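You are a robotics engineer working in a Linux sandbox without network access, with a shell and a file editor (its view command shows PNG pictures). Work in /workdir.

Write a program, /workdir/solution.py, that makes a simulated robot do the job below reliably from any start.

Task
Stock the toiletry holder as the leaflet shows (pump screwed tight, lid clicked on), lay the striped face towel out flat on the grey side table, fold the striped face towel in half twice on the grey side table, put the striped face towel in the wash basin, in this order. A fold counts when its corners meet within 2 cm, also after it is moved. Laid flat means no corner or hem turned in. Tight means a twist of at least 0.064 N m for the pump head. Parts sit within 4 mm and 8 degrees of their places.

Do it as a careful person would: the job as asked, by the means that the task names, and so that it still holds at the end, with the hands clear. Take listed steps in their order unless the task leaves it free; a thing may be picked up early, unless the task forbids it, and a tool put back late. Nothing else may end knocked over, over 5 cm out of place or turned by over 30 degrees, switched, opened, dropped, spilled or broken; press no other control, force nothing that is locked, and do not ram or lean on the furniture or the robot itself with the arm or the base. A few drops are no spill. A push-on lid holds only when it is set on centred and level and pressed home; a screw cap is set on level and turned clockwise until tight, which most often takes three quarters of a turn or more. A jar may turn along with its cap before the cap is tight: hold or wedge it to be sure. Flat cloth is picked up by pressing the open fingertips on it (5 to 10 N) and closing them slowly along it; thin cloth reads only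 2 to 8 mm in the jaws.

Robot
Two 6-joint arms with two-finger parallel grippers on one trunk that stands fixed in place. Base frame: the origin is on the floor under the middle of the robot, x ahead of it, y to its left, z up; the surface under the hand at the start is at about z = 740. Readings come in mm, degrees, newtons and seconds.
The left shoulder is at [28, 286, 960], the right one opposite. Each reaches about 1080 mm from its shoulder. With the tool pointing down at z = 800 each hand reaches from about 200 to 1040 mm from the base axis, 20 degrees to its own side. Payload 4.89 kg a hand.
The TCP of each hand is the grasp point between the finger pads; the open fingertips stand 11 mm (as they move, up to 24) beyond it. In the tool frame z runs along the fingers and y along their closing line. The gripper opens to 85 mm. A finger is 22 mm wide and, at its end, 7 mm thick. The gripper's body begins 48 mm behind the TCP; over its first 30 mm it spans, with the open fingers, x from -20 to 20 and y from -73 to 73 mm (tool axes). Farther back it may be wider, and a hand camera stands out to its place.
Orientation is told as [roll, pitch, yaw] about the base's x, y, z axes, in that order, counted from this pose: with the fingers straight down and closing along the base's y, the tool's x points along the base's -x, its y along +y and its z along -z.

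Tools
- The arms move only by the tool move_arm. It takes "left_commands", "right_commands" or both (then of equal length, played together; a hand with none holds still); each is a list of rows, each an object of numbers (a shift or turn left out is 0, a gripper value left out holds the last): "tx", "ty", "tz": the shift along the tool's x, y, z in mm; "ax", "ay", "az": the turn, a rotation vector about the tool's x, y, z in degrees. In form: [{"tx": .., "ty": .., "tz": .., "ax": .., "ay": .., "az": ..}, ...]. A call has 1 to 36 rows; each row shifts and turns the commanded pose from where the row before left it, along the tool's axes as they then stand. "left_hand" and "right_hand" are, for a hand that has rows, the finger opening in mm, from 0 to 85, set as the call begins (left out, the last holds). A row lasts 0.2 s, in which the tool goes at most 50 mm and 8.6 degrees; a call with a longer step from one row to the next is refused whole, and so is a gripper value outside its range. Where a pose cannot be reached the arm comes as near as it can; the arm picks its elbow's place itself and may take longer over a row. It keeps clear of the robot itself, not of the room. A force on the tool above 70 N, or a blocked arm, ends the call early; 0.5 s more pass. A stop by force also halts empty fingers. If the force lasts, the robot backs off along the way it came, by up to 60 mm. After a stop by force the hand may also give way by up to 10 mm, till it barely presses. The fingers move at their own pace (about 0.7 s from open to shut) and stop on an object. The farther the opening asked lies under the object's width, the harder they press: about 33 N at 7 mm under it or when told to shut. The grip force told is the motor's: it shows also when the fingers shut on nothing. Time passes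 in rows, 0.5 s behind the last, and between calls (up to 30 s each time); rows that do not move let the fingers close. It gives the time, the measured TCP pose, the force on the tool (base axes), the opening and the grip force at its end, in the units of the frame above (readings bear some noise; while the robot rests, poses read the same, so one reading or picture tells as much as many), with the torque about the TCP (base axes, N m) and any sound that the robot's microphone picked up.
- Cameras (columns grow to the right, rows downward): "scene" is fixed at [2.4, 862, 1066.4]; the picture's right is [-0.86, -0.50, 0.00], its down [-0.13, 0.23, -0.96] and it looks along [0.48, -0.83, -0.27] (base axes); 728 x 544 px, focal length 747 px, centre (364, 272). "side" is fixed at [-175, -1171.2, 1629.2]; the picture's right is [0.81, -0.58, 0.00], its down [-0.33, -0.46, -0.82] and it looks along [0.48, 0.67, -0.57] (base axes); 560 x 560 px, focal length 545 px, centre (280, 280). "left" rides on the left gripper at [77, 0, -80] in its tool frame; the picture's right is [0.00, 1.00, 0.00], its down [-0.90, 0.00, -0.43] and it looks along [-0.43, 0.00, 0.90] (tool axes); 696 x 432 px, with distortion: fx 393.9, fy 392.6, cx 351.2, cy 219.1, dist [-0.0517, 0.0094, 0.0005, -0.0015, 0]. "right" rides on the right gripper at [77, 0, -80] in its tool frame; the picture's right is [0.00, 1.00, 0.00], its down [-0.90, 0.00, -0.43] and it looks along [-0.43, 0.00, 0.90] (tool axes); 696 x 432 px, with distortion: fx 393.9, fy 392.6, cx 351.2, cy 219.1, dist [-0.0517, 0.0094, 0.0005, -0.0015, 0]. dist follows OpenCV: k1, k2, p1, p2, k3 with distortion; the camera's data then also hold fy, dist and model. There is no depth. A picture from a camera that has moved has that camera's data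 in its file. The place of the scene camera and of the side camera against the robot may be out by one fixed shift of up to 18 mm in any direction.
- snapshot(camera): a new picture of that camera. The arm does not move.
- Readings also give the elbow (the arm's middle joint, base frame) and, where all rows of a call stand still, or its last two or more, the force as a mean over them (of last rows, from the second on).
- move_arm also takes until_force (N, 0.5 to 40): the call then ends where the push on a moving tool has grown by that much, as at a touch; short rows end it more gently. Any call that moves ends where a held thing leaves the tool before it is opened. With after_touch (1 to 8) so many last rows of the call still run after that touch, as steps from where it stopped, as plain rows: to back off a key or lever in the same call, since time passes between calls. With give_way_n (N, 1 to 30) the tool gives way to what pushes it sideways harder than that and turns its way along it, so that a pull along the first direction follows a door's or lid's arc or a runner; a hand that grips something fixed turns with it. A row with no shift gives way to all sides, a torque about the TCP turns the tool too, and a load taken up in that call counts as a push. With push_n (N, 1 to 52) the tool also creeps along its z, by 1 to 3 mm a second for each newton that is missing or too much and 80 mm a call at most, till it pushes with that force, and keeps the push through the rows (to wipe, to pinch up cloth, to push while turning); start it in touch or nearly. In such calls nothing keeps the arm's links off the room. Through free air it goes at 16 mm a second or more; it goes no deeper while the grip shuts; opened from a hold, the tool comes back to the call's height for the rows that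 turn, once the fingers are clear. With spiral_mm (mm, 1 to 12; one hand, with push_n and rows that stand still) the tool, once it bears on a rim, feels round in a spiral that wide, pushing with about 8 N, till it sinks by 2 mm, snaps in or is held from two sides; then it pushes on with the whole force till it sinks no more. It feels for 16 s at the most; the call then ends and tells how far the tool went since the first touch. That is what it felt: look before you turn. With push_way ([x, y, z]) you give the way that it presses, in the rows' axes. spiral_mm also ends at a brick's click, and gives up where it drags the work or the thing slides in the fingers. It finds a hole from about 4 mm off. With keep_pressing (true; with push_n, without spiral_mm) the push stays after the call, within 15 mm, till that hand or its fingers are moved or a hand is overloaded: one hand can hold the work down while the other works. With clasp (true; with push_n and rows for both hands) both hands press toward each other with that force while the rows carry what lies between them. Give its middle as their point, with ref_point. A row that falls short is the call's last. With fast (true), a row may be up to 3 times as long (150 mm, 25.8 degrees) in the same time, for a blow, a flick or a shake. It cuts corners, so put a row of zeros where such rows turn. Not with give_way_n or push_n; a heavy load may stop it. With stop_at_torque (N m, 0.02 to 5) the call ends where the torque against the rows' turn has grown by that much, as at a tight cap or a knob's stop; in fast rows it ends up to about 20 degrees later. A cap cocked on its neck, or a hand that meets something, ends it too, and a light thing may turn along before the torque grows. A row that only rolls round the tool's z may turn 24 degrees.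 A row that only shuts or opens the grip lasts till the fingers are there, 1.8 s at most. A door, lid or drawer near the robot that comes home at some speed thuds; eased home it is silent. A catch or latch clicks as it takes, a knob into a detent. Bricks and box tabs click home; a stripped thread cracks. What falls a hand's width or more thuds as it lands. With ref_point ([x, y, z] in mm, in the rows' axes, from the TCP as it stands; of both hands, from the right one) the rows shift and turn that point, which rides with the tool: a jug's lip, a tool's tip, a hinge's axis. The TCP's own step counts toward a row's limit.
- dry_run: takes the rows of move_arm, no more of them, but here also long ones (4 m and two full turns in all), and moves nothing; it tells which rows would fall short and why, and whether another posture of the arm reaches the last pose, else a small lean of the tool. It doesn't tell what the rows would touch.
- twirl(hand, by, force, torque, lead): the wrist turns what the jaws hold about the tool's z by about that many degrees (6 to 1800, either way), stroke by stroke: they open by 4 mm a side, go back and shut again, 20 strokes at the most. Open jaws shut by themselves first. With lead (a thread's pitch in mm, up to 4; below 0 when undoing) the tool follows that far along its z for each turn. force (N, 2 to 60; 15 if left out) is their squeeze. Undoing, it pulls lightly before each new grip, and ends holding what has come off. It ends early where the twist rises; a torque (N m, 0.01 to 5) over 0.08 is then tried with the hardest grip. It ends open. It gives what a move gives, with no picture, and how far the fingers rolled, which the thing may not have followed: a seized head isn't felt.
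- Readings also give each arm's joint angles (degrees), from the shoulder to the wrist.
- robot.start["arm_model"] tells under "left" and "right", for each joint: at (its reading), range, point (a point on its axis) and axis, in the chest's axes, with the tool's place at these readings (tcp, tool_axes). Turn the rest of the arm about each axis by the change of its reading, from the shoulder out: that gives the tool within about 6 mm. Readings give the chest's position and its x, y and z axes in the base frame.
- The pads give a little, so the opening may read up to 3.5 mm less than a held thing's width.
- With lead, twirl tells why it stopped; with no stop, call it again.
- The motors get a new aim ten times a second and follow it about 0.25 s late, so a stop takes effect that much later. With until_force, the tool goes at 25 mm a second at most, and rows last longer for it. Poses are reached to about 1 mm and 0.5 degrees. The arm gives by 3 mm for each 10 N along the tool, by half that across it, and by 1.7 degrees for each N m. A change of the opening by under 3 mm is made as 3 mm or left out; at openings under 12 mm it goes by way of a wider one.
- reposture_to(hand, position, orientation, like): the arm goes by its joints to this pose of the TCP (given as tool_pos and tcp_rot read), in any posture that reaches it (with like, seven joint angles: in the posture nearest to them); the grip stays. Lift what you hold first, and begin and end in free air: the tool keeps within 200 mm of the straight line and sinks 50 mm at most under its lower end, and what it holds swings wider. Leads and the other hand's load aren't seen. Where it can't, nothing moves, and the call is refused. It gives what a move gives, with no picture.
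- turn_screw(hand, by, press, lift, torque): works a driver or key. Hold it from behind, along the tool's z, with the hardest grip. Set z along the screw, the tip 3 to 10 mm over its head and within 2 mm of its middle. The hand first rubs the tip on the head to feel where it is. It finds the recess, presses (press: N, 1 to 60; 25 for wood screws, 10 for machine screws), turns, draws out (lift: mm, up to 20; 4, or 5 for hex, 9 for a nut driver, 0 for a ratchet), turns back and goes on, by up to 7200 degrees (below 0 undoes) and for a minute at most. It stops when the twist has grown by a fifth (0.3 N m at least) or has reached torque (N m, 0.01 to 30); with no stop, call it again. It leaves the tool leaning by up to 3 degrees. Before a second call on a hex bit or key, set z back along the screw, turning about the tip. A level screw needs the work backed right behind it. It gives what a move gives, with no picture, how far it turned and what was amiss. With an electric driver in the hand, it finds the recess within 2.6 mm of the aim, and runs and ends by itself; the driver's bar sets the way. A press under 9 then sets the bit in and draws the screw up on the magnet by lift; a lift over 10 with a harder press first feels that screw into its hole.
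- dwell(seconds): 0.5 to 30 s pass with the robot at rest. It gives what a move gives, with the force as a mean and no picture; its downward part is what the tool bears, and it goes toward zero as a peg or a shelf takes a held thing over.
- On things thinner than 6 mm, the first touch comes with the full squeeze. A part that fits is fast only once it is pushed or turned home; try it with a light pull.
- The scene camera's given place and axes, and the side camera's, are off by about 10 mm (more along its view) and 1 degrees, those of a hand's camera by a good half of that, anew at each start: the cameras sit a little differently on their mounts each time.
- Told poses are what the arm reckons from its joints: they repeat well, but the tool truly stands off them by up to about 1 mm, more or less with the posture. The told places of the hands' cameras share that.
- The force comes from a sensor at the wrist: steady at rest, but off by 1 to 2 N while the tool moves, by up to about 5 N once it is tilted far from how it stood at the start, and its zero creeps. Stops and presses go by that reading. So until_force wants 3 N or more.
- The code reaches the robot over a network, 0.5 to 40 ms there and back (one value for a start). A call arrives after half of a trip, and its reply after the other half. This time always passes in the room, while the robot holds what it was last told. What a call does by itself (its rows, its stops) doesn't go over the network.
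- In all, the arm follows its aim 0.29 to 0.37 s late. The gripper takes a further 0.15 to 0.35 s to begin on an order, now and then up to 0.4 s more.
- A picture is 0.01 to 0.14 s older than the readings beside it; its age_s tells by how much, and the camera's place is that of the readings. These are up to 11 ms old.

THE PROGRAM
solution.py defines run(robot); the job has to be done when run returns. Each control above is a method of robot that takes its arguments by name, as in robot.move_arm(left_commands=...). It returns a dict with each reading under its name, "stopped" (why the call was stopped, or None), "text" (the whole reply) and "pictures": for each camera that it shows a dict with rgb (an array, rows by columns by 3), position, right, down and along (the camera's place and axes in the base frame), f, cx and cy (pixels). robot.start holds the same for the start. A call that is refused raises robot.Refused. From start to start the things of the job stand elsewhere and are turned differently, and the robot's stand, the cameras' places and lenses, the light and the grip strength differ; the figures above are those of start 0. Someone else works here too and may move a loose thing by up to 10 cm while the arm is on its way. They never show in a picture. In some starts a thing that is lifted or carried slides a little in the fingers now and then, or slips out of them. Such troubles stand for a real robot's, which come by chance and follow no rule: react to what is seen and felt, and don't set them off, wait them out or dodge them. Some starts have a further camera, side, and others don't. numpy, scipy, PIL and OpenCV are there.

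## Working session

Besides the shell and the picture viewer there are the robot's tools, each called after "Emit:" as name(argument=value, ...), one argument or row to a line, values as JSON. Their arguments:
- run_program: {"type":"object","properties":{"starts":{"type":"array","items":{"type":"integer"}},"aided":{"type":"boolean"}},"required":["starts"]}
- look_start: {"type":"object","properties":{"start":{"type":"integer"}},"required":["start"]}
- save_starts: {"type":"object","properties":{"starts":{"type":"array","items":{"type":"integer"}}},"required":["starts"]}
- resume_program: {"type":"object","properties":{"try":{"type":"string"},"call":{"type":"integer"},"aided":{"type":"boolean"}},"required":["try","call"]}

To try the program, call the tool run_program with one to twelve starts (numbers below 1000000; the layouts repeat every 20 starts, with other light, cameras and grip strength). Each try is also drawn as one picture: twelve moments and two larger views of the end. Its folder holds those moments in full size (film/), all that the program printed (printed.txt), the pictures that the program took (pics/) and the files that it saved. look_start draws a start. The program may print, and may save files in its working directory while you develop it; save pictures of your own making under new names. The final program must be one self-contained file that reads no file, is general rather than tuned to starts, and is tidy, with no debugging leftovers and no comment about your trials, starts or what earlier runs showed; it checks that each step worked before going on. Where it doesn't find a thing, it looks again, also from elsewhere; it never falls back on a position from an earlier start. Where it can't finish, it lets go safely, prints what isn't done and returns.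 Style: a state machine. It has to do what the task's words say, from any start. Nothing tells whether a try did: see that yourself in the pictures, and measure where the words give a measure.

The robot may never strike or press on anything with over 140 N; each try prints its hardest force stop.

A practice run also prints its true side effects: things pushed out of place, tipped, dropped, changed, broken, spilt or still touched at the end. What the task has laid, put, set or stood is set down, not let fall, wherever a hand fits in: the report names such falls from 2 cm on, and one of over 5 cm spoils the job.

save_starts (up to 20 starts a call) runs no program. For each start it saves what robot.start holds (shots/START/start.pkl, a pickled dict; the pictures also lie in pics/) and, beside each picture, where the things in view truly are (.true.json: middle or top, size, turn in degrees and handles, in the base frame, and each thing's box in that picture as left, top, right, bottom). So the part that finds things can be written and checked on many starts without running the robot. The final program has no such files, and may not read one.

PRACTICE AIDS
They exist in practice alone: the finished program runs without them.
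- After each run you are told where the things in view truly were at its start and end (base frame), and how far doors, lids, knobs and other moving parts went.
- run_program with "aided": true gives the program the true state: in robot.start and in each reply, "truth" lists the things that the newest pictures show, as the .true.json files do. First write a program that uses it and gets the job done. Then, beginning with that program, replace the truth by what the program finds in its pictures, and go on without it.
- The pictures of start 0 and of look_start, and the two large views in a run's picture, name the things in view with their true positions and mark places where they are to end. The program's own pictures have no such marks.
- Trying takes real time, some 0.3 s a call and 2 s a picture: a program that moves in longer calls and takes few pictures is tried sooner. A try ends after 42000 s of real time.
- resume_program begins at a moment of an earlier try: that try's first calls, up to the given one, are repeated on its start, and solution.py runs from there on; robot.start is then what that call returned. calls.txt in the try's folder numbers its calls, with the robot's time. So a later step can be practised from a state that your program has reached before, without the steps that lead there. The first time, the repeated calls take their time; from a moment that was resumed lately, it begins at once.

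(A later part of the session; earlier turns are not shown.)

```bash
cd /workdir && cat prog/60_stock.py; cat dev_tail.py x.py build.sh nts.py lg.py dv.py devlib.py
```

```text
# ---------------------------------------------------------------------------------------------
# The job, as a state machine: each state does one step and returns the next state
# ---------------------------------------------------------------------------------------------

PARKED = {'left': tool_pose((450, 380, 1080)), 'right': tool_pose((420, -520, 1100))}
ROUND_VIEWS = ((-90, 10), (0, -10), (0, 45), (90, 10))
TIGHT = 0.11  # N m, well over what the task asks


def clicked(sounds):
    return 'snap' in sounds or 'click' in sounds


class Stocking:
    """The states that stock the holder, all with the left hand."""

    def __init__(self, robot):
        self.hands, self.scene = Hands(robot), Scene()
        self.arm = self.hands.arms['left']
        self.part = self.grasp = self.goal = self.origin = None
        self.holding = self.direct = False
        self.shunned = []

    def move(self, *poses, **options):
        """A move that nothing should stop."""
        stopped = self.hands.go(*poses, **options)
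        if stopped:
            raise Setback(f'the hand was stopped: {stopped}')

    def fly(self, goal, hand='left'):
        """Moves an empty hand between two poses high above the things."""
        way = self.hands.arms[hand].sweep(self.hands.pose(hand), goal, 4)
        self.move(*way, hand=hand, step=130, twist=24, rest=2, fast=True, **{hand + '_hand': 85.0})

    def travel(self, goal, opening=None):
        """Brings the left hand, and the part that it holds, over everything in its way."""
        start, bodies = self.hands.pose(), self.scene.bodies(self.holding and self.part)
        points = hand_points(round(max(self.hands.width(), opening or 0) / 5) * 5)
        if self.holding:
            points = np.vstack([points, carry(inverse(self.grasp.tool), SHAPES[self.part].shell(0, 200))])
        wanted = min(15, *(bodies.gaps(carry(pose, points)).min() - 2 for pose in (start, goal)))
        count = 2 + int(max(norm(place_of(goal) - place_of(start)) / 25, norm(turn_between(start, goal)) / 12))
        for level in [0, *(max(start[2, 3], goal[2, 3]) + np.arange(0, 200, 25))]:
            first, last = (raised(pose, max(level - pose[2, 3], 0)) for pose in (start, goal))
            way = self.arm.sweep(first, last, count)
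            if all(bodies.gaps(carry(pose, points)).min() > wanted for pose in way):
                break
        way = [first] * int(first[2, 3] > start[2, 3] + 1) + way[1:-1:2] + [last] + [goal] * int(last[2, 3] > goal[2, 3] + 1)
        pace = {} if self.holding else {'step': 90, 'twist': 22, 'fast': True}
        if opening is not None:
            pace['left_hand'] = float(opening)
        self.move(*way, rest=2, **pace)
        if not self.hands.arrived(goal):
            raise Setback('the hand fell short of its goal')

    def rise(self, hand='left', height=960.0):
        pose = self.hands.pose(hand)
        if pose[2, 3] < height - 5:
            self.hands.go(raised(pose, height - pose[2, 3]), hand=hand)

    def look_round(self, centre, distance=370, stances=ROUND_VIEWS, hand='left'):
        views = []
        for yaw, pitch in stances[::-1] if self.hands.wrist(hand) > 0 else stances:
            poses = (viewpoint(centre, distance, yaw * part, pitch * part + 25 * (1 - part)) for part in (1, 0.6, 0.3, 0))
            pose = next((pose for pose in poses if self.hands.arms[hand].strain(pose) < math.inf), None)
            if pose is not None:
                self.fly(pose, hand)
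                views.append(self.hands.snapshot(hand))
        return views

    def map_table(self):
        scene = self.scene
        self.fly(raised(self.hands.pose('right'), 40), 'right')
        self.fly(PARKED['right'], 'right')
        views = self.look_round(vec(540, -20, TABLE_TOP), 520, [(0, 25)])
        views += self.look_round(vec(470, 300, TABLE_TOP), 520, [(0, 25)])
        scene.table, _ = find_table(views)
        centre = scene.centre()
        views += self.look_round(centre)
        self.hands.mounts['left'], count = calibrate(views)
        for view in views:
            view.mount = self.hands.mounts['left']
        scene.table, _ = find_table(views)
        scene.poses['leaflet'] = find_leaflet(views, scene.table)
        heaps = [(find_heap(views, scene.table, colour), height) for colour, height in ((GREEN, 112), (YELLOW, 70))]
        scene.heaps = [(*heap, height) for heap, height in heaps if heap]
        missing = scene.locate(views[1:], centre)
        found = find_board(views[1:], scene.table, scene.things())
        if found is None:
            raise Setback('the board was not found')
        scene.board, scene.poses['stand'] = found
        note('mapped', count, missing)
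        return 'survey' if missing else self.choose_step()

    def survey(self):
        """Looks at all the parts; for any that is not to be seen, looks from other places too."""
        self.rise()
        centre = self.scene.centre()
        missing = self.scene.locate(self.look_round(centre), centre)
        for x, y in ((-220, 380), (-140, 170), (-10, 345), (-200, -100)):
            if missing:
                centre = carry(self.scene.table, (x, y, 15))
                missing = self.scene.search(missing, self.look_round(centre, 330), centre)
        if missing:
            raise Setback('not found: ' + ', '.join(missing))
        self.scene.fastened &= set(self.scene.seated)
        return self.choose_step()

    def choose_step(self):
        """The state for the leaflet's first step that is not done."""
        for name in SEATS:
            self.part = name
            if name not in self.scene.seated:
                return 'take'
            if SEATS[name].travel and name not in self.scene.fastened:
                return 'screw' if name == 'pump' else 'press'
        return 'map_towel'

    def plan_shift(self, name, useful):
        """Plans to move a part to a handy place on the board; says whether there is a way."""
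        bodies, pose = self.scene.bodies(name), self.scene.poses[name]
        picks = picks_of(self.arm, bodies, name, pose, HOLDS[name] + SHIFTING_HOLDS[name], self.shunned)
        picks = list(itertools.islice(picks, 40))
        for place in handy_places(bodies, name, pose, self.scene.board) if picks else ():
            cost, grasp, goal = plan_move(self.arm, bodies, pose, picks, [place])
            if grasp and useful(place):
                self.part, self.grasp, self.goal = name, grasp, goal
                note('shift', name, round(cost, 1), grasp.width, place_of(place), round(heading(place[:3, 2])))
                return True
        return False

    def plan(self):
        """Plans to bring the part to its seat; else to a handier place; else to clear its neighbour away."""
        scene, name = self.scene, self.part
        bodies, pose = scene.bodies(name), scene.poses[name]
        seats = seat_poses(name, scene.poses[SEATS[name].parent])

        def to_seat(start):
            picks = picks_of(self.arm, bodies, name, start, HOLDS[name], self.shunned)
            return plan_move(self.arm, bodies, start, picks, seats, STARTING_TURN * (name == 'pump'))

        cost, self.grasp, self.goal = to_seat(pose)
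        self.direct = not (cost > 11 and self.plan_shift(name, lambda place: to_seat(place)[0] < min(cost - 4, 13)))
        if self.grasp is None:
            self.direct = False
            in_the_way = (other for other in SEATS if other != name and other not in scene.seated and
                          any(picks_of(self.arm, scene.bodies(name, other), name, pose, HOLDS[name] + SHIFTING_HOLDS[name])))
            if not any(self.plan_shift(other, lambda place: norm(place_of(place) - place_of(pose)) > 110)
                       for other in in_the_way):
                raise Setback(f'there is no way to take the {name}')
        note('plan', self.part, round(cost, 1), self.direct, self.grasp.width, self.grasp.opening, round(lean(pose @ self.grasp.tool)), round(lean(self.goal @ self.grasp.tool)))

    def take(self):
        """Looks at the part from close by, closes the fingers on it and lifts it."""
        self.plan()
        hands, scene, name, grasp = self.hands, self.scene, self.part, self.grasp
        before = scene.poses[name]
        self.shunned.append(before @ grasp.tool)
        self.travel(backed(before @ grasp.tool, BACK_OFF), grasp.opening)
        if not scene.confirm(name, hands.snapshot()):
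            self.shunned.pop()
            raise Setback(f'the {name} is not where it was')
        tool = scene.poses[name] @ grasp.tool
        self.move(backed(tool, 30))
        if hands.go(tool, step=5, until_force=6) and norm(place_of(hands.pose()) - place_of(tool)) > 2.5:
            raise Setback(f'the fingers met something on the way to the {name}')
        width = hands.grip(grasp.width - 8)
        note('  grip', width, hands.readings['left_grip_force'], hands.force(), carry(inverse(tool), place_of(hands.pose())))
        if not -4.5 < width - grasp.width < 3:
            raise Setback(f'the fingers did not close on the {name} as planned')
        self.origin, self.holding, hands.sounds = hands.pose(), True, ''
        scene.seated.pop(name, None)
        self.grasp = grasp._replace(tool=inverse(scene.poses.pop(name)) @ self.origin)
        self.move(raised(self.origin, BACK_OFF), step=20, rest=1)
        return 'bring' if self.direct else 'put_aside'

    def held_pose(self):
        return self.hands.pose() @ inverse(self.grasp.tool)

    def check_hold(self, view):
        """Sees whether the part has slid down or tipped in the fingers."""
        shape, tool, expected = SHAPES[self.part], view.tool, self.held_pose()
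        others, across = self.scene.things(), tool[:3, 1]
        level = unit(np.cross(across, -Z))
        axes = np.column_stack([level, across, np.cross(level, across)])
        _, share = fit(shape, expected, [view], others, (10,), (0.03, 0.03, 0.3, 0.1, 0.2, 0.1), axes)
        note('  hold', round(share, 2), self.hands.width())
        if share == OUT_OF_SIGHT or share > 0.55:
            return
        guesses = [shift(slide * axes[:, 2]) @ turn(tip * across, place_of(tool)) @ expected
                   for slide in (0, 4, 8, 14) for tip in (0, -12, 12)]
        pose, best = max((fit(shape, guess, [view], others, (14, 10), (0.03, 8, 0.3, 0.1, 0.2, 5), axes)
                          for guess in guesses), key=share_of)
        note('    moved?', round(best, 2), (axes.T @ expected[:3, :3] @ turn_between(expected, pose)).round(1), (axes.T @ (place_of(pose) - place_of(expected))).round(1))
        if best > share + 0.2:
            self.grasp = self.grasp._replace(tool=inverse(pose) @ tool)

    def bring(self):
        """Carries the part over its seat, and makes sure of both."""
        hands, scene, name = self.hands, self.scene, self.part
        seat = SEATS[name]
        seated = inverse(scene.poses[seat.parent]) @ self.goal

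        def over(height):
            return scene.poses[seat.parent] @ seated @ shift(height * Z) @ self.grasp.tool

        clear = seat.depth - SHAPES[name].low[2] + 18
        self.travel(over(clear))
        view = hands.snapshot()
        self.check_hold(view)
        if not scene.confirm('bottle' if name == 'pump' else 'holder', view, [(SHAPES[name], self.held_pose())]):
            raise Setback('the holder is not where it was')
        if hands.go(over(clear), over(seat.depth + 5), step=5, until_force=5):
            raise Setback(f'the {name} met something above its seat')
        self.goal = scene.poses[seat.parent] @ seated
        return 'seat'

    def height_over_goal(self):
        return carry(inverse(self.goal), place_of(self.held_pose()))[2]

    def push(self, force, rows=3, **options):
        """Pushes the held part along its seat's axis."""
        way = self.hands.pose()[:3, :3].T @ -self.goal[:3, 2]
        return self.hands.send({'left': [STILL] * rows}, push_n=force, push_way=way.tolist(), **options)

    def seat(self):
        """Lowers the part into its seat, feeling round for it if the part stops on the rim."""
        hands, name = self.hands, self.part
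        margin = max(3, SEATS[name].depth / 3)
        touched = hands.go(self.goal @ shift(-9 * Z) @ self.grasp.tool, step=2, until_force=4)
        note('  seat', bool(touched), round(self.height_over_goal(), 1), hands.force())
        if not touched:
            raise Setback(f'the {name} found no seat')
        if self.height_over_goal() > margin and name != 'soap':
            self.push(8, spiral_mm=5)
            note('  spiral', round(self.height_over_goal(), 1), carry(inverse(self.goal), place_of(self.held_pose())), hands.force(), hands.readings['text'][:200])
            if self.height_over_goal() > margin + 1.5:
                raise Setback(f'the {name} does not go into its seat')
        if name == 'pump':
            pump = self.held_pose() @ shift(-1.5 * Z)
            hands.go(*(pump @ turn(-STARTING_TURN * part * Z) @ self.grasp.tool for part in np.linspace(0, 1, 6)))
            note('  started', hands.force(), hands.moment(), hands.readings['stopped'])
        self.release()
        self.scene.seat(name, self.scene.poses[name])
        self.shunned = []
        return 'survey'

    def release(self):
        if self.holding:
            self.scene.poses[self.part], self.holding = self.held_pose(), False
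        self.hands.grip(self.grasp.width + 10)
        self.move(backed(self.hands.pose(), BACK_OFF), step=20)

    def set_down(self, tool):
        """Lowers the held part from above the tool's pose until it rests, and lets it go."""
        self.move(raised(tool, 16), step=15)
        self.hands.go(raised(tool, -12), step=2.5, until_force=3.5)
        self.release()

    def put_aside(self):
        self.travel(raised(self.goal @ self.grasp.tool, 40))
        self.check_hold(self.hands.snapshot())
        self.set_down(self.goal @ self.grasp.tool)
        self.shunned = []
        return 'survey'

    def screw(self):
        """Turns the pump from above by half turns, so that its nozzle stays between the fingers."""
        hands, scene = self.hands, self.scene
        holder = scene.poses['holder']
        axis = frame(holder[:3, :3], carry(scene.poses['bottle'], (0, 0, 77 + finger_reach(29))))
        home = axis @ tool_pose((0, 0, 0), 90 - heading(holder[:3, 0]))
        stroke = 210 - (120 - heading(scene.poses['pump'][:3, 1])) % 180
        start = home @ turn((180 - stroke) * Z)
        self.travel(backed(start, BACK_OFF), 52)
        if not scene.confirm('holder', hands.snapshot()):
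            raise Setback('the holder is not where it was')
        if hands.go(start, step=5, until_force=6):
            raise Setback('the fingers met something on the way to the pump')
        turned, tight = 0.0, False
        while not tight and turned < 1300:
            self.move(*self.arm.sweep(hands.pose(), start, 4), twist=22, fast=True, rest=1)
            if not 25 < hands.grip(21) < 32:
                raise Setback('the fingers did not close on the collar of the pump')
            wrist = hands.wrist()
            tight = self.tighten(wrist - stroke, 10.0 if turned + stroke < 600 else 4.0)
            turned += wrist - hands.wrist()
            note('  stroke', round(turned), tight, carry(inverse(start), place_of(hands.pose())), hands.force(), hands.moment())
            hands.grip(52)
            start, stroke = home, 180
        self.move(backed(hands.pose(), BACK_OFF), step=20)
        if tight:
            scene.fastened.add('pump')
        scene.seat('pump', scene.poses['pump'] @ turn(-turned * Z))
        return 'survey' if tight else 'take'

    def tighten(self, last_wrist, pace):
        """Turns the held collar until the wrist is at an angle; says whether it got tight on the way."""
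        hands = self.hands
        zero = hands.moment()[2]
        while hands.wrist() > last_wrist + 5:
            rows = [{'az': pace}] * math.ceil((hands.wrist() - last_wrist) / pace - 0.4)
            if hands.send({'left': rows}, push_n=5, stop_at_torque=0.08) is None:
                break
            twists = []
            while len(twists) < 2 or twists[-1] > 0.04 and len(twists) < 10:
                hands.send({'left': [{'az': 3.0}]})
                twists.append(hands.moment()[2] - zero)
                note('    step', hands.wrist(), round(twists[-1], 2))
                if sum(twists[-2:]) > 2 * TIGHT:
                    return True
        return False

    def press(self):
        """Presses the lid with the fingertips on both sides of its spout, until it is heard to click."""
        hands, scene = self.hands, self.scene
        self.goal = lid = scene.poses['lid']
        bodies = scene.bodies('lid', 'beaker')
        tools = [lid @ tool_pose((0, 0, 10.8 + finger_reach(33)), yaw) for yaw in ANY_TURN]
        tool = min(tools, key=lambda tool: pose_cost(self.arm, bodies, tool, 33, 33))
        self.travel(backed(tool, 45), 33)
        if not scene.confirm('lid', hands.snapshot()):
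            raise Setback('the lid is not where it was')
        self.move(backed(tool, 12))
        if not hands.go(backed(tool, -6), step=3, until_force=4):
            raise Setback('the fingers did not find the lid')
        for force in (12, 20, 30, 40, 50):
            if not clicked(hands.sounds):
                self.push(force, 4)
                note('  press', force, hands.force(), carry(inverse(tool), place_of(hands.pose())), hands.sounds)
        self.move(backed(tool, 45), step=15, left_hand=38.0)
        if not clicked(hands.sounds):
            return 'take'
        scene.fastened.add('lid')
        scene.seat('lid', lid)
        return 'survey'

    def recover(self):
        """After a setback: puts back what the hand still holds, and draws the hand away."""
        hands = self.hands
        if self.holding and hands.width() > self.grasp.width - 4.5:
            hands.go(raised(hands.pose(), 60), step=20)
            self.travel(raised(self.origin, 45))
            self.set_down(self.origin)
        elif hands.pose()[2, 3] < 950:
            self.holding = False
            hands.grip(hands.width() + 12)
            hands.go(backed(hands.pose(), 45), step=15)
        self.holding = False
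        return 'survey' if self.scene.board is not None else 'map_table'

import json as _json, time as _time, pickle as _pickle, os as _os, traceback as _tb
np.set_printoptions(suppress=True,precision=2,linewidth=200)
class Rec:
    def __init__(s, robot):
        s._r = robot; s.start = robot.start; s.Refused = robot.Refused; s.n = 0
        s.f = open('log.jsonl', 'w'); s._w('start', {}, robot.start, 0)
    def _w(s, name, k, r, dt):
        d = {a: b for a, b in r.items() if a not in ('pictures',)}
        d['cams'] = {c: {a: np.asarray(b).tolist() for a, b in p.items() if a != 'rgb'} for c, p in r.get('pictures', {}).items()}
        s.f.write(_json.dumps(dict(n=s.n, name=name, args=k, dt=dt, reply=d), default=lambda o: np.asarray(o).tolist()) + '\n'); s.f.flush()
    def __getattr__(s, name):
        def f(**k):
            t = _time.time(); s.n += 1
            r = getattr(s._r, name)(**k); s._w(name, k, r, _time.time() - t); return r
        return f
_log=open('notes.txt','w')
def note(*w):
    print(*w,file=_log,flush=True)
def _plain(o):
    if isinstance(o,Grasp): return ('Grasp',tuple(o))
    return o
def save_state(job,state,robot):
    d={k:_plain(v) for k,v in vars(job).items() if k not in('hands','scene','arm')}
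    _pickle.dump(dict(state=state,job=d,scene=vars(job.scene),readings={k:v for k,v in job.hands.readings.items() if k!='pictures'},mounts=job.hands.mounts,start={k:v for k,v in job._start.items() if k!='pictures'}),open(f'state_{robot.n:03d}_{state}.pkl','wb'))
def load_state(cls,robot,path):
    d=_pickle.load(open(path,'rb'));now=robot.start;robot.start=d['start'];job=cls(robot)
    for k,v in d['job'].items(): setattr(job,k,Grasp(*v[1]) if isinstance(v,tuple) and v and isinstance(v[0],str) and v[0]=='Grasp' else v)
    vars(job.scene).update(d['scene']);job.hands.readings.update(d['readings']);job.hands.mounts=d['mounts'];job._start=d['start']
    return job,d['state']
def loop(job,robot,state,until=('map_towel',),most=6):
    setbacks=0
    while state not in until:
        save_state(job,state,robot);note('==',state,job.part,robot.n,job.hands.readings['time'])
        try: state=getattr(job,state)()
        except Setback as e:
            print(state,e);note('!!',e);setbacks+=1
            if setbacks>=most:break
            state='recover'
        except Exception as e:
            note(_tb.format_exc());print(state,repr(e));break
    save_state(job,state,robot)
def run(robot):
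    robot=Rec(robot);job=Stocking(robot);job._start={k:v for k,v in robot.start.items() if k!='pictures'}
    loop(job,robot,'map_table')
#!/bin/bash
# build.sh [extra files] -> solution.py ; lib.py is always the plain concatenation of prog/
cd /workdir; cat prog/*.py > lib.py; cat prog/*.py "$@" > solution.py
import sys,re
# nt.py run [from_call to_call] : compact notes
run=sys.argv[1];a=int(sys.argv[2]) if len(sys.argv)>2 else 0;b=int(sys.argv[3]) if len(sys.argv)>3 else 10**9
out=[];on=True
for l in open(f'/workdir/runs/{run}/notes.txt'):
    l=re.sub(r' +',' ',l.strip()).replace('[ ','[').replace(' ]',']').replace('-0. ','0 ').replace('0. ','0 ')
    if l.startswith('=='):
        n=int(l.split()[3]);on=a<=n<=b
        if on: out.append('\n'+' '.join(l.split()[1:4])+':')
        continue
    if not on: continue
    w=l.split()
    if not w: continue
    if w[0]=='track':
        nums=re.findall(r'-?\d+\.?\d*',l)
        if 'False' not in l and len(nums)==5 and max(abs(float(x)) for x in nums[2:])<2 and float(nums[1])>0.45: continue
    if re.match(r'(left_|right_|stopped)',l) or w[0] in('stroke','step'): continue
    if w[0]=='grip': l=' '.join(w[:3])
    if w[0]=='confirm':
        nums=[float(x) for x in re.findall(r'-?\d+\.?\d*',l)]
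        if max(map(abs,nums[2:]))<1.5 and nums[0]>.35 and nums[1]>.4: continue
    if w[0]=='seat': l=' '.join(w[:3])
    if w[0]=='started': l='started'
    if w[0]=='spiral': l=l[:l.index(']')+1]
    out.append(l.replace('misfit','M').replace('track','T')+';')
print(' '.join(out))
import json,sys,re
# lg.py run a b : brief log of calls a..b
L=[json.loads(l) for l in open(f'/workdir/runs/{sys.argv[1]}/log.jsonl')]
for d in L[int(sys.argv[2]):int(sys.argv[3])+1]:
    r=d['reply'];a={k:(len(v) if k.endswith('commands') else v) for k,v in d['args'].items() if k!='push_way'}
    if d['name']=='snapshot':
        print(d['n'],'snap',[(t['name'][-6:],t['centre'],t.get('tilt')) for t in r.get('truth',[]) if any(k in t['name'] for k in sys.argv[4:])]);continue
    h='right' if 'right_commands' in a and 'left_commands' not in a else 'left'
    extra=[l for l in r['text'].split('\n') if not re.match(r'(time|left_|right_|chest|left joints|right joints|truth)',l)]
    print(d['n'],str(a).replace("'",'').replace('_commands',''),r[h+'_tool_pos'],r[h+'_ft_force'],r[h+'_grip_width'],' '.join(extra)[:170])
from lib import *
import lib,devlib,json,time
np.set_printoptions(suppress=True,precision=2,linewidth=200)
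def rpy_pose(r,h):
    return frame(Rotation.from_euler('xyz',r[h+'_tcp_rot'],degrees=True).as_matrix()@np.diag([-1.,1,-1]),r[h+'_tool_pos'])
def views_of(run,cam='left'):
    D=[d for d in devlib.load(run) if d['cam']==cam]
    T={}
    for d in D:
        for k,t in d['truth'].items(): T.setdefault(k,t)
    return [View(d['pic'],rpy_pose(d['reading'],cam),d['reading'][cam+'_grip_width']) for d in D],T
def draw(view,placed,scale=2,box=None,colour=(0,0,255)):
    im=cv2.resize(view.rgb[:,:,::-1],None,fx=scale,fy=scale,interpolation=cv2.INTER_CUBIC)
    B=Bodies(placed)
    for s,p in placed:
        pts=carry(p,s.outline(carry(inverse(p),view.eye))[0]);uv=view.project(pts)
        ok=(View.read(view.clear,uv)>0)&~B.hide(pts,view.eye)
        for u in (uv[ok]+.5)*scale-.5: cv2.circle(im,tuple(int(a) for a in (u*16).round()),12,colour,-1,cv2.LINE_AA,4)
    if box is not None:
        c=(view.project(np.array(box[0],float))*scale).astype(int);h=box[1]
        im=cv2.copyMakeBorder(im,3*h,3*h,3*h,3*h,0);c=np.clip(c,-h,None)+3*h;im=im[c[1]-h:c[1]+h,c[0]-h:c[0]+h]
        if im.shape[:2]!=(2*h,2*h): im=np.zeros((2*h,2*h,3),np.uint8)
    return im
def grid(ims,cols):
    ims=list(ims)
    while len(ims)%cols: ims.append(ims[0]*0)
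    return np.vstack([np.hstack(ims[i:i+cols]) for i in range(0,len(ims),cols)])
NAMES=dict(holder='toiletry holder',bottle='body wash bottle',pump='pump head',dish='soap dish',soap='guest soap',beaker='sipping beaker',lid='spout lid',stand='pump stand')
import pickle,glob
def state(run,n):
    f=sorted(glob.glob(f'/workdir/runs/{run}/state_*.pkl'));f=[x for x in f if int(x.split('state_')[1][:3])<=n][-1]
    d=pickle.load(open(f,'rb'))
    g=d['job'].get('grasp')
    if g: d['job']['grasp']=Grasp(*g[1])
    return d
def view_at(run,n,cam='left'):
    """first snapshot at or after call n"""
    D=[d for d in devlib.load(run) if d['cam']==cam and d['n']>=n][0];s=state(run,D['n'])
    v=View(D['pic'],rpy_pose(D['reading'],cam),D['reading'][cam+'_grip_width'],s['mounts'][cam]);v.truth=D['truth'];v.n=D['n']
    return v,s
import json,glob,cv2,numpy as np
from scipy.spatial.transform import Rotation
np.set_printoptions(suppress=True,precision=2,linewidth=200)
def load(run):
    """list of dicts: cam, pic (as the robot gives it), reading (last reply with poses), truth, n, file"""
    files=sorted(f for f in glob.glob(f'/workdir/runs/{run}/pics/*.png') if '/000_' not in f)
    L=[json.loads(l) for l in open(f'/workdir/runs/{run}/log.jsonl')]
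    snaps=[d for d in L if d['name']=='snapshot']
    files=files[len(files)-len(snaps):] if len(files)>=len(snaps) else files
    out=[];last=None;k=0
    for d in L:
        r=d['reply']
        if 'left_tool_pos' in r: last=r
        if d['name']=='snapshot':
            c=d['args']['camera']; p={a:(np.array(b) if isinstance(b,list) else b) for a,b in r['cams'][c].items()}
            if k>=len(files): break
            p['rgb']=cv2.imread(files[k])[:,:,::-1].copy()
            out.append(dict(cam=c,pic=p,reading=last,truth={t['name']:t for t in r.get('truth',[])},n=d['n'],file=files[k])); k+=1
    return out
```

```bash
cd /workdir && export OMP_NUM_THREADS=1 OPENBLAS_NUM_THREADS=1; python nts.py 015_start36; echo; python nts.py 015_start21 | cut -c1-900; echo; python nts.py 015_start35 | grep -n '!!' | cut -c1-600
```

```text
map_table None 0: find holder 0.0; mapped 555 ['holder']; 
survey None 12: find holder 0.46; find beaker 0.16; find soap 0.6; find lid 0.44; find dish 0.46; find bottle 0.44; find pump 0.37; T beaker 0.14 0.01 [-0.9 -0.2 6.8]; find beaker 0.39; 
take bottle 28: plan bottle 0.1 True 40 60 1 0; confirm bottle 0.58 0.6 2.3 [-1.9 1.2 0.] [-0.1 0.1 4.1]; grip 38.4 35.8; 
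bring bottle 34: hold 0.37 38.4; moved? 0.57 [0 1.7 -0.1] [1.3 -0.4 2.3]; 
seat bottle 37: seat True 0.3; 
survey bottle 40: T beaker 0.56 0.95 [-2.3 -1.6 -0.6]; sits bottle 0.4 0.44 0.8 0.81; 
take pump 49: plan pump 10.2 True 29 49 41 61; confirm pump 0.58 0.81 1.9 [-1.9 -0.4 -0.] [0.3 0.1 -0.1]; !! the fingers met something on the way to the pump; 
recover pump 53: 
survey pump 55: sits bottle 0.39 0.45 0.8 0.81; 
take pump 64: plan pump 10.8 True 29 49 42 65; grip 28.7 40.9; 
bring pump 70: hold 0.25 28.7; moved? 0.34 [0 9.6 0.1] [0.2 -0.2 -5.]; confirm bottle 0.63 0.78 2.3 [1.7 -0.4 -0.] [0.1 -0.2 3.]; 
seat pump 73: seat True 8.6; spiral 8.1 [-2.52 4.61 8.1]; !! the pump does not go into its seat; 
recover pump 75: 
survey pump 81: sits bottle 0.43 0.43 0.5 0.79; 
take pump 90: shift pump 5.1 29 [481.03 454.1 765.11] 90; plan pump 12.4 False 29 49 17 17; confirm pump 0.53 0.68 2.1 [-2.2 -0.2 -0.] [0.2 0 -0.1]; grip 28.7 40.9; 
put_aside pump 96: hold 0.51 28.7; moved? 0.6 [0 0.9 -0.2] [0 -0.8 1.1]; 
survey pump 102: sits bottle 0.4 0.43 0.9 0.82; 
take pump 111: plan pump 8.1 True 29 49 44 61; grip 28.7 40.8; 
bring pump 117: hold 0.38 28.7; moved? 0.49 [0 -3. -0.] [-3.5 -0.4 -0.9]; confirm bottle 0.48 0.51 2.9 [5. 0.9 0.] [0 -0.1 0.7]; 
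seat pump 120: seat True 1.6; started; 
survey pump 124: sits pump 0.31 0.32 1.0 0.9; 
screw pump 133: confirm holder 0.61 0.94 1.8 [1.5 1.2 -0.] [0 0 0.2]; 
survey pump 156: sits pump 0.29 0.3 0.8 0.92; 
take dish 165: plan dish 1.0 True 80 85 2 5; confirm dish 0.34 0.58 2.3 [2.2 -0.8 -0.] [0 0 0.7]; grip 80.1 41.1; 
bring dish 171: hold 0.29 80.1; moved? 0.49 [0 -8.7 -0.6] [-4.4 0 8.5]; confirm holder 0.41 0.72 1.6 [1.5 0.8 -0.] [0 0 0.1]; 
seat dish 174: seat True 0.7; 
survey dish 177: T beaker 0.47 0.95 [3. 1.9 2.8]; sits dish 0.43 0.48 2.3 0.76; sits pump 0.28 0.3 0.2 0.94; 
take soap 186: shift soap 1.2 42 [477.55 455.02 746.41] 0; plan soap inf False 42 62 10 10; confirm soap 0.61 0.81 2.2 [-2.3 -0.3 -0.] [0 0 0.1]; grip 42.3 40.6; 
put_aside soap 192: hold 0.52 42.3; moved? 0.72 [0 1. -0.1] [0.2 -0.3 2.2]; 
survey soap 198: T beaker 0.58 0.95 [-2.5 -1.7 -2.4]; sits dish 0.52 0.56 2.5 0.79; sits pump 0.31 0.32 0.9 0.94; 
take soap 207: plan soap 1.1 True 68 85 3 5; confirm soap 0.91 0.83 2.3 [0.1 2.4 -0.] [0 0 -0.3]; grip 68.0 40.8; 
bring soap 213: hold 0.67 68.0; 
seat soap 216: seat True 7.0; 
survey soap 219: T beaker 0.44 0.92 [2. 1.9 1.5]; sits soap 0.41 0.51 3.6 0.94; sits pump 0.37 0.38 0.4 0.85; 
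take beaker 228: plan beaker 0.3 True 47 67 13 5; grip 45.6 28.3; 
bring beaker 234: hold 0.37 45.6; moved? 0.49 [0 4.7 -0.] [9.2 -0.1 -5.]; 
seat beaker 237: seat True 1.0; 
survey beaker 240: sits beaker 0.37 0.44 1.0 0.82; sits soap 0.42 0.56 3.3 0.91; sits pump 0.29 0.29 0.9 0.93; 
take lid 249: plan lid 2.0 True 55 75 3 5; grip 51.2 18.6; 
bring lid 255: hold 0.52 53.2; moved? 0.59 [0 -2.1 -0.] [1.3 -0.3 -0.7]; 
seat lid 258: seat True -0.5; 
survey lid 261: sits lid 0.4 0.39 0.8 0.94; sits soap 0.44 0.57 4.1 0.94; sits pump 0.28 0.28 2.0 0.97; 
press lid 270: confirm lid 0.65 0.87 2.8 [-1.8 2.2 0.] [0 0 0.1]; press 12 [-1.2 0.6 11.4] [0.99 0.76 0.04]; press 20 [-2.2 0.4 19.5] [1.08 0.58 0.54]; press 30 [-4.4 0.1 29.7] [1.17 0.62 1.44] snap; 
survey lid 278: sits lid 0.39 0.39 1.5 0.94; sits soap 0.39 0.53 3.5 0.92; sits pump 0.27 0.28 1.4 0.96;


map_table None 0: find holder 0.61; find beaker 0.62; find soap 0.8; find lid 0.68; find dish 0.73; find bottle 0.68; find pump 0.53; mapped 237 []; 
take bottle 12: plan bottle 0.1 True 40 60 0 0; grip 38.5 42.2; 
bring bottle 18: hold 0.57 38.5; 
seat bottle 21: seat True 0.9; 
survey bottle 24: sits bottle 0.58 0.61 0.8 0.65; 
take pump 33: shift pump 4.6 6 [393.34 304.77 765.1] 90; plan pump inf False 6 16 3 3; !! the fingers met something on the way to the pump; 
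recover pump 37: 
survey pump 39: sits bottle 0.59 0.61 0.9 0.66; 
take pump 48: shift pump 4.5 6 [393.34 304.79 765.61] 90; plan pump inf False 6 16 4 4; grip 4.7 41.9; 
put_aside pump 54: hold 0.62 4.7; 
survey pump 60: sits bottle 0.58 0.6 0.6 0.58; 
take pump 69: plan pump 9.6 True 29 49 54 55; grip 28.9 44.1; 
bring pump 75: hold 0.59 28.9; 
seat pump 78: seat True 1.0; started; 
survey pump 82: sits pump 0.43 0.44 1.6 0.81; 
screw pump 91: 
survey pump 118: sits pump 0.41 0.42 1.2 0.83; 
take dish 127: plan dish 1.0 True 80 85 0 0; confirm dish 0.02 0.31 3.6 [-3.1 1. -0.] [0 0 -4.6]; !! the dish is not where it was; 
recover dish 129: 
survey dish 131: T dish 0.16 0.32 [-3.3 -15.2 -5.5]; sits pump 0.41 0.42 1.3 0.85; find dish 0.65; 
take dish 140: plan dish 2.5 True 80 85 4 0; grip 80.1 44.3; 
bring dish 146: hold 0.54 80.1; moved? 0.72 [0 -4.1 -0.] [-0.7 -0.2 0.3]; 
seat dish 149: seat True 2.4; 
survey dish 152: sits dish 0.65 0.69 0.5 0.68; sits pump 0.41 0.41 0.9 0.85; 
take soap 161: shift soap 1.7 68 [389.8 305.76 746.15] 0; plan soap inf False 68 85 17 20; grip 68.1 43.6; 
put_aside soap 167: hold 0.8 68.1; 
survey soap 173: sits dish 0.62 0.63 0.6 0.73; sits pump 0.4 0.41 1.2 0.87; 
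take soap 182: plan soap 1.1 True 68 85 2 0; grip 68.1 44.0; 
bring soap 188: hold 0.78 68.1; 
seat soap 191: seat True 2.4; 
survey soap 194: sits soap 0.62 0.66 0.9 0.84; sits pump 0.4 0.41 1.2 0.75; 
take beaker 203: plan beaker 0.1 True 47 67 0 0; grip 46.3 43.0; 
bring beaker 209: hold 0.54 46.3; moved? 0.65 [0 -1.3 0.] [-0.8 -0.1 -1.]; 
seat beaker 212: seat True 0.8; 
survey beaker 215: sits beaker 0.47 0.56 2.8 0.76; sits soap 0.5 0.63 1.6 0.79; sits pump 0.39 0.41 1.8 0.83; 
take lid 224: plan lid 1.7 True 55 75 1 1; grip 51.5 24.4; 
bring lid 230: hold 0.69 54.3; 
seat lid 233: seat True 1.2; 
survey lid 236: sits lid 0.42 0.59 0.5 0.95; sits soap 0.56 0.62 0.4 0.83; sits pump 0.34 0.38 0.8 0.86; 
press lid 245: press 12 [-0.9 0.5 11.5] [0.09 -1.14 -1.53]; press 20 [-2.1 0.2 17.9] [0.04 -1.06 -0.43] snap; 
survey lid 252: sits lid 0.39 0.59 0.6 0.95; T lid 0.59 0.95 [0.1 0.9 2.2]; sits beaker 0.39 0.42 0.7 0.82; sits soap 0.53 0.6 0.6 0.86; sits pump 0.38 0.4 1.8 0.92; M lid [-0.1 0.6 1.2] 1.0;

3:take bottle 12: plan bottle 0.1 True 40 60 0 0; grip 38.8 23.3; !! the hand was stopped: stopped in row 4 (left hand): the held thing left the tool; the commanded pose is now the measured one; 
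11:bring pump 56: !! the hand was stopped: stopped in row 8 (left hand): the held thing left the tool; the commanded pose is now the measured one; 
16:seat pump 77: seat True 19.8; spiral 21.5 [-0.96 -8.38 21.54]; !! the pump does not go into its seat; 
20:bring pump 100: !! the hand was stopped: stopped in row 5 (left hand): the held thing left the tool; the commanded pose is now the measured one; 
29:take dish 171: shift dish 0.3 52 [499.14 194.36 746.54] 0; plan dish inf False 52 72 1 0; confirm dish 0.08 0.22 5.2 [1.2 5.1 -0.] [0 0 -0.9]; !! the dish is not where it was; 
39:take soap 227: plan soap 1.0 True 68 85 2 0; grip 68.0 26.3; !! the hand was stopped: stopped in row 4 (left hand): the held thing left the tool; the commanded pose is now the measured one;
```

```bash
cd /workdir && cat src/base.py src/x2_towel_v1.py; ls runs | tr '\n' ' '
```

```text
import math
import numpy as np
import cv2
from scipy.spatial.transform import Rotation
np.set_printoptions(suppress=True,precision=1,linewidth=200)
DOWN = np.diag([-1.0, 1.0, -1.0])

def rot(axis, deg):
    return Rotation.from_rotvec(np.radians(deg) * np.asarray(axis, float) / np.linalg.norm(axis)).as_matrix()
def rz(d): return rot([0,0,1],d)
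def ry(d): return rot([0,1,0],d)
def rx(d): return rot([1,0,0],d)
def from_rpy(rpy):
    return Rotation.from_euler('xyz', rpy, degrees=True).as_matrix() @ DOWN
def to_rpy(R):
    return Rotation.from_matrix(R @ DOWN).as_euler('xyz', degrees=True)
def A(*a): return np.array(a,float)
ZERO=dict(tx=0.0)
class Bot:
    def __init__(s, robot):
        s.r = robot; s.last = robot.start
        if 'left_tool_pos' not in s.last: s.last=robot.dwell(seconds=0.5)
    def pose(s, h):
        return np.array(s.last[h+'_tool_pos'], float), from_rpy(s.last[h+'_tcp_rot'])
    def call(s, **k):
        s.last = s.r.move_arm(**k); return s.last
    def path(s, step=45, turn=8, opts={}, **ways):
        """ways: hand -> list of (p,R)"""
        cur={h:s.pose(h) for h in ways}; out={h:[] for h in ways}
        for j in range(len(next(iter(ways.values())))):
            n=1; seg={}
            for h,w in ways.items():
                p0,R0=cur[h]; p,R=w[j]; p=np.array(p,float); R=R0 if R is None else R
                rv=Rotation.from_matrix(R0.T@R).as_rotvec()
                n=max(n,int(math.ceil(max(np.linalg.norm(p-p0)/step,np.degrees(np.linalg.norm(rv))/turn))))
                seg[h]=(p0,R0,p,rv); cur[h]=(p,R)
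            for h,(p0,R0,p,rv) in seg.items():
                for i in range(n):
                    Ri=R0@Rotation.from_rotvec(rv*i/n).as_matrix()
                    out[h].append(dict(zip(('tx','ty','tz','ax','ay','az'),map(float,(*(Ri.T@(p-p0)/n),*(np.degrees(rv)/n))))))
        N=len(next(iter(out.values())))
        for i in range(0,N,36):
            s.call(**{h+'_commands':r[i:i+36] for h,r in out.items()},**opts)
            if s.last['stopped']: break
        return s.last
    def go(s, h, p, R=None, hand=None, step=45, turn=8, **k):
        if hand is not None: k[h+'_hand']=hand
        return s.path(step,turn,k,**{h:[(p,R)]})
    def still(s,h,n=1,hand=None,**k):
        if hand is not None: k[h+'_hand']=hand
        return s.call(**{h+'_commands':[ZERO]*n},**k)
    def snap(s, c):
        s.pic = s.r.snapshot(camera=c)
        return s.pic
    def show(s,tag,*hs):
        r=s.last
        print(tag,r['stopped'] or '',*[f"{h[0]} {np.array(r[h+'_tool_pos'])} F{np.array(r[h+'_ft_force'])} w{r[h+'_grip_width']}" for h in hs])
def corners(r,tag=''):
    t=tru(r)['striped face towel']; print('  C',tag,np.array(t['own_corners']).astype(int).tolist(),t['lies_open'],t['top_z'])
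    return np.array(t['own_corners'])
def tipext(w): return 11+math.sqrt(57.15**2-(37.2-(85-w)/2)**2)-43.4
def unit(v): v=np.array(v,float); return v/np.linalg.norm(v)
def pinch(b,G,w=36,tilt=8,push=7):
    """G: hand->(point, inward, yaw)"""
    P={};R={}
    for h,(p,bis,yaw) in G.items():
        R[h]=rot(np.cross(bis,[0,0,1]),tilt)@rz(yaw)@DOWN
        tip=np.array([p[0],p[1],740+(w/2+7)*math.sin(math.radians(tilt))])
        P[h]=tip-R[h][:,2]*tipext(w)
    b.path(opts={h+'_hand':w for h in G},**{h:[(P[h]+[0,0,70],R[h]),(P[h]+[0,0,20],R[h]),(P[h]+[0,0,3],R[h])] for h in P})
    b.call(**{h+'_commands':[ZERO]*3 for h in G},push_n=push)
    b.call(**{h+'_commands':[ZERO]*1 for h in G},**{h+'_hand':0 for h in G},push_n=push); b.show('shut',*G)
    for h in G: b.snap(h)
def release(b,hs,w=24):
    b.call(**{h+'_commands':[ZERO]*1 for h in hs},**{h+'_hand':w for h in hs})
    b.path(step=20,**{h:[(b.pose(h)[0]+[0,0,60],None)] for h in hs})
def sdf(P,t,k='centre'):
    a=np.radians(t['yaw']);c=np.array(t[k][:2]);d=P-c
    u=np.abs(d@[np.cos(a),np.sin(a)])-t['size'][0]/2;v=np.abs(d@[-np.sin(a),np.cos(a)])-t['size'][1]/2
    return np.hypot(np.maximum(u,0),np.maximum(v,0))+np.minimum(np.maximum(u,v),0)
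def run(robot):
    robot=Rec(robot); b=Bot(robot); T=tru(robot.start)
    c=corners(robot.start)
    key=(round(robot.start['left_tool_pos'][0]),round(robot.start['left_tool_pos'][1]))
    V={(493,363):(36,8,8,36,8,6),(718,284):(44,14,5,44,14,5),(516,468):(44,14,0,44,14,0),(586,368):(50,22,0,56,20,4),(627,376):(36,10,4,36,10,0),(569,350):(44,12,12,50,14,10),(592,470):(40,24,0,44,26,0),(578,392):(30,8,0,60,22,0)}[key]
    print(V)
    tb=T['grey side table']['top']; x0=tb[0]-345
    ba=T['wash basin']
    yb=T['toiletry board']['centre'][1]-120
    yc=yb-28-208; xn=x0+40; xf=xn+268
    G={}
    for h,k,bis in (('left',3,A(.32,-.95,0)),('right',2,A(-.45,.89,0))):
        G[h]=(c[k]+10*bis,bis,math.degrees(math.atan(-bis[0]/bis[1])))
    pinch(b,G,40,9)
    RL=rz(45)@DOWN;RR=rz(-45)@DOWN
    x,y=c[:,0].mean()-20,c[:,1].mean()
    b.path(left=[([x,y+140,880],DOWN),([xf+20,yc+185,1050],RL),([xf+45,yc+200,1050],RL)],right=[([x,y-140,880],DOWN),([xf+20,yc-185,1050],RR),([xf+45,yc-200,1050],RR)],step=35)
    b.show('up','left','right')
    if b.last['stopped']: return
    W=[(xf+15,1035),(xf-30,1005),(xn+60,815),(xn+25,782),(xn+5,769)]
    b.path(left=[([x,yc+200,z],RL) for x,z in W],right=[([x,yc-200,z],RR) for x,z in W],step=30); b.show('laid','left','right')
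    release(b,['left','right'])
    b.path(left=[([xf-50,yc+220,950],DOWN)],right=[([xn+100,yc-80,1100],ry(20)@DOWN)],step=48)
    c=corners(b.snap('right'),'flat')
    # fold 1: 0,1 -> 3,2
    w,inn,tilt=V[:3]
    ey=unit(c[0]-c[1]); ey[2]=0; ex=np.cross(ey,[0,0,1]); yaw=math.degrees(math.atan2(ex[1],ex[0]))
    side=16
    G={'left':(c[0]-ex*inn-ey*side,-ex,yaw+90),'right':(c[1]-ex*inn+ey*side,-ex,yaw-90)}
    b.path(left=[(G['left'][0]+[0,0,200],rz(yaw+90)@DOWN)],right=[(G['right'][0]+[0,0,200],rz(yaw-90)@DOWN)])
    pinch(b,G,w,tilt)
    ways={}
    for h,a,e,s in (('left',0,3,-1),('right',1,2,1)):
        p0=b.pose(h)[0]; p1=c[e]+s*ey*side+ex*8; p1[2]=773; R=rz(G[h][2])@DOWN
        ways[h]=[(p0+(p1-p0)*t+[0,0,z],R) for t,z in ((.1,35),(.3,80),(.5,95),(.75,65),(.92,25),(1,0))]
    b.path(step=30,**ways); b.show('over','left','right'); corners(b.snap('left'),'held');b.snap('right')
    release(b,['left','right'])
    b.path(left=[([xn+60,yc+220,950],DOWN)],right=[([xn+100,yc-80,1050],ry(20)@DOWN)],step=48)
    c=corners(b.snap('right'),'fold1')
    b.go('right',[450,-400,1050],DOWN)
    # fold 2
    w,inn,tilt=V[3:]
    ey=unit(c[3]-c[2]); ey[2]=0; ex=np.cross(ey,[0,0,1]); yaw=math.degrees(math.atan2(ex[1],ex[0]))
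    pinch(b,{'left':((c[0]+c[3])/2+ex*60-ey*inn,-ey,yaw)},w,tilt)
    p0=b.pose('left')[0]; p1=(c[1]+c[2])/2+ex*60+ey*8; p1[2]=779; R=rz(yaw)@DOWN
    b.path(step=30,left=[(p0+(p1-p0)*t+[0,0,z],rx(-a)@R) for t,z,a in ((.1,50,0),(.3,120,0),(.5,145,0),(.75,100,5),(.92,35,15),(1,0,15))]); b.show('over','left'); corners(b.snap('left'),'held');b.snap('scene')
    release(b,['left'])
    b.go('left',[xn+80,yc-100,980],ry(20)@DOWN)
    c=corners(b.snap('left'),'fold2');b.snap('scene')
002_start0 003_start0 004_start0 004_start1 004_start2 004_start3 005_start2 006_start12 006_start15 006_start16 006_start17 006_start2 006_start4 006_start6 006_start9 007_start0 007_start10 007_start13 007_start14 007_start18 007_start19 007_start3 007_start4 007_start6 007_start7 007_start8 007_start9 008_start10 008_start6 009_start10 010_start10 011_start10 012_start0 013_start0 013_start10 013_start18 013_start6 014_start0 014_start1 014_start10 014_start11 014_start12 014_start15 014_start16 014_start17 014_start18 014_start2 014_start4 014_start5 015_start21 015_start22 015_start23 015_start25 015_start27 015_start28 015_start29 015_start31 015_start32 015_start35 015_start36 015_start37 
```

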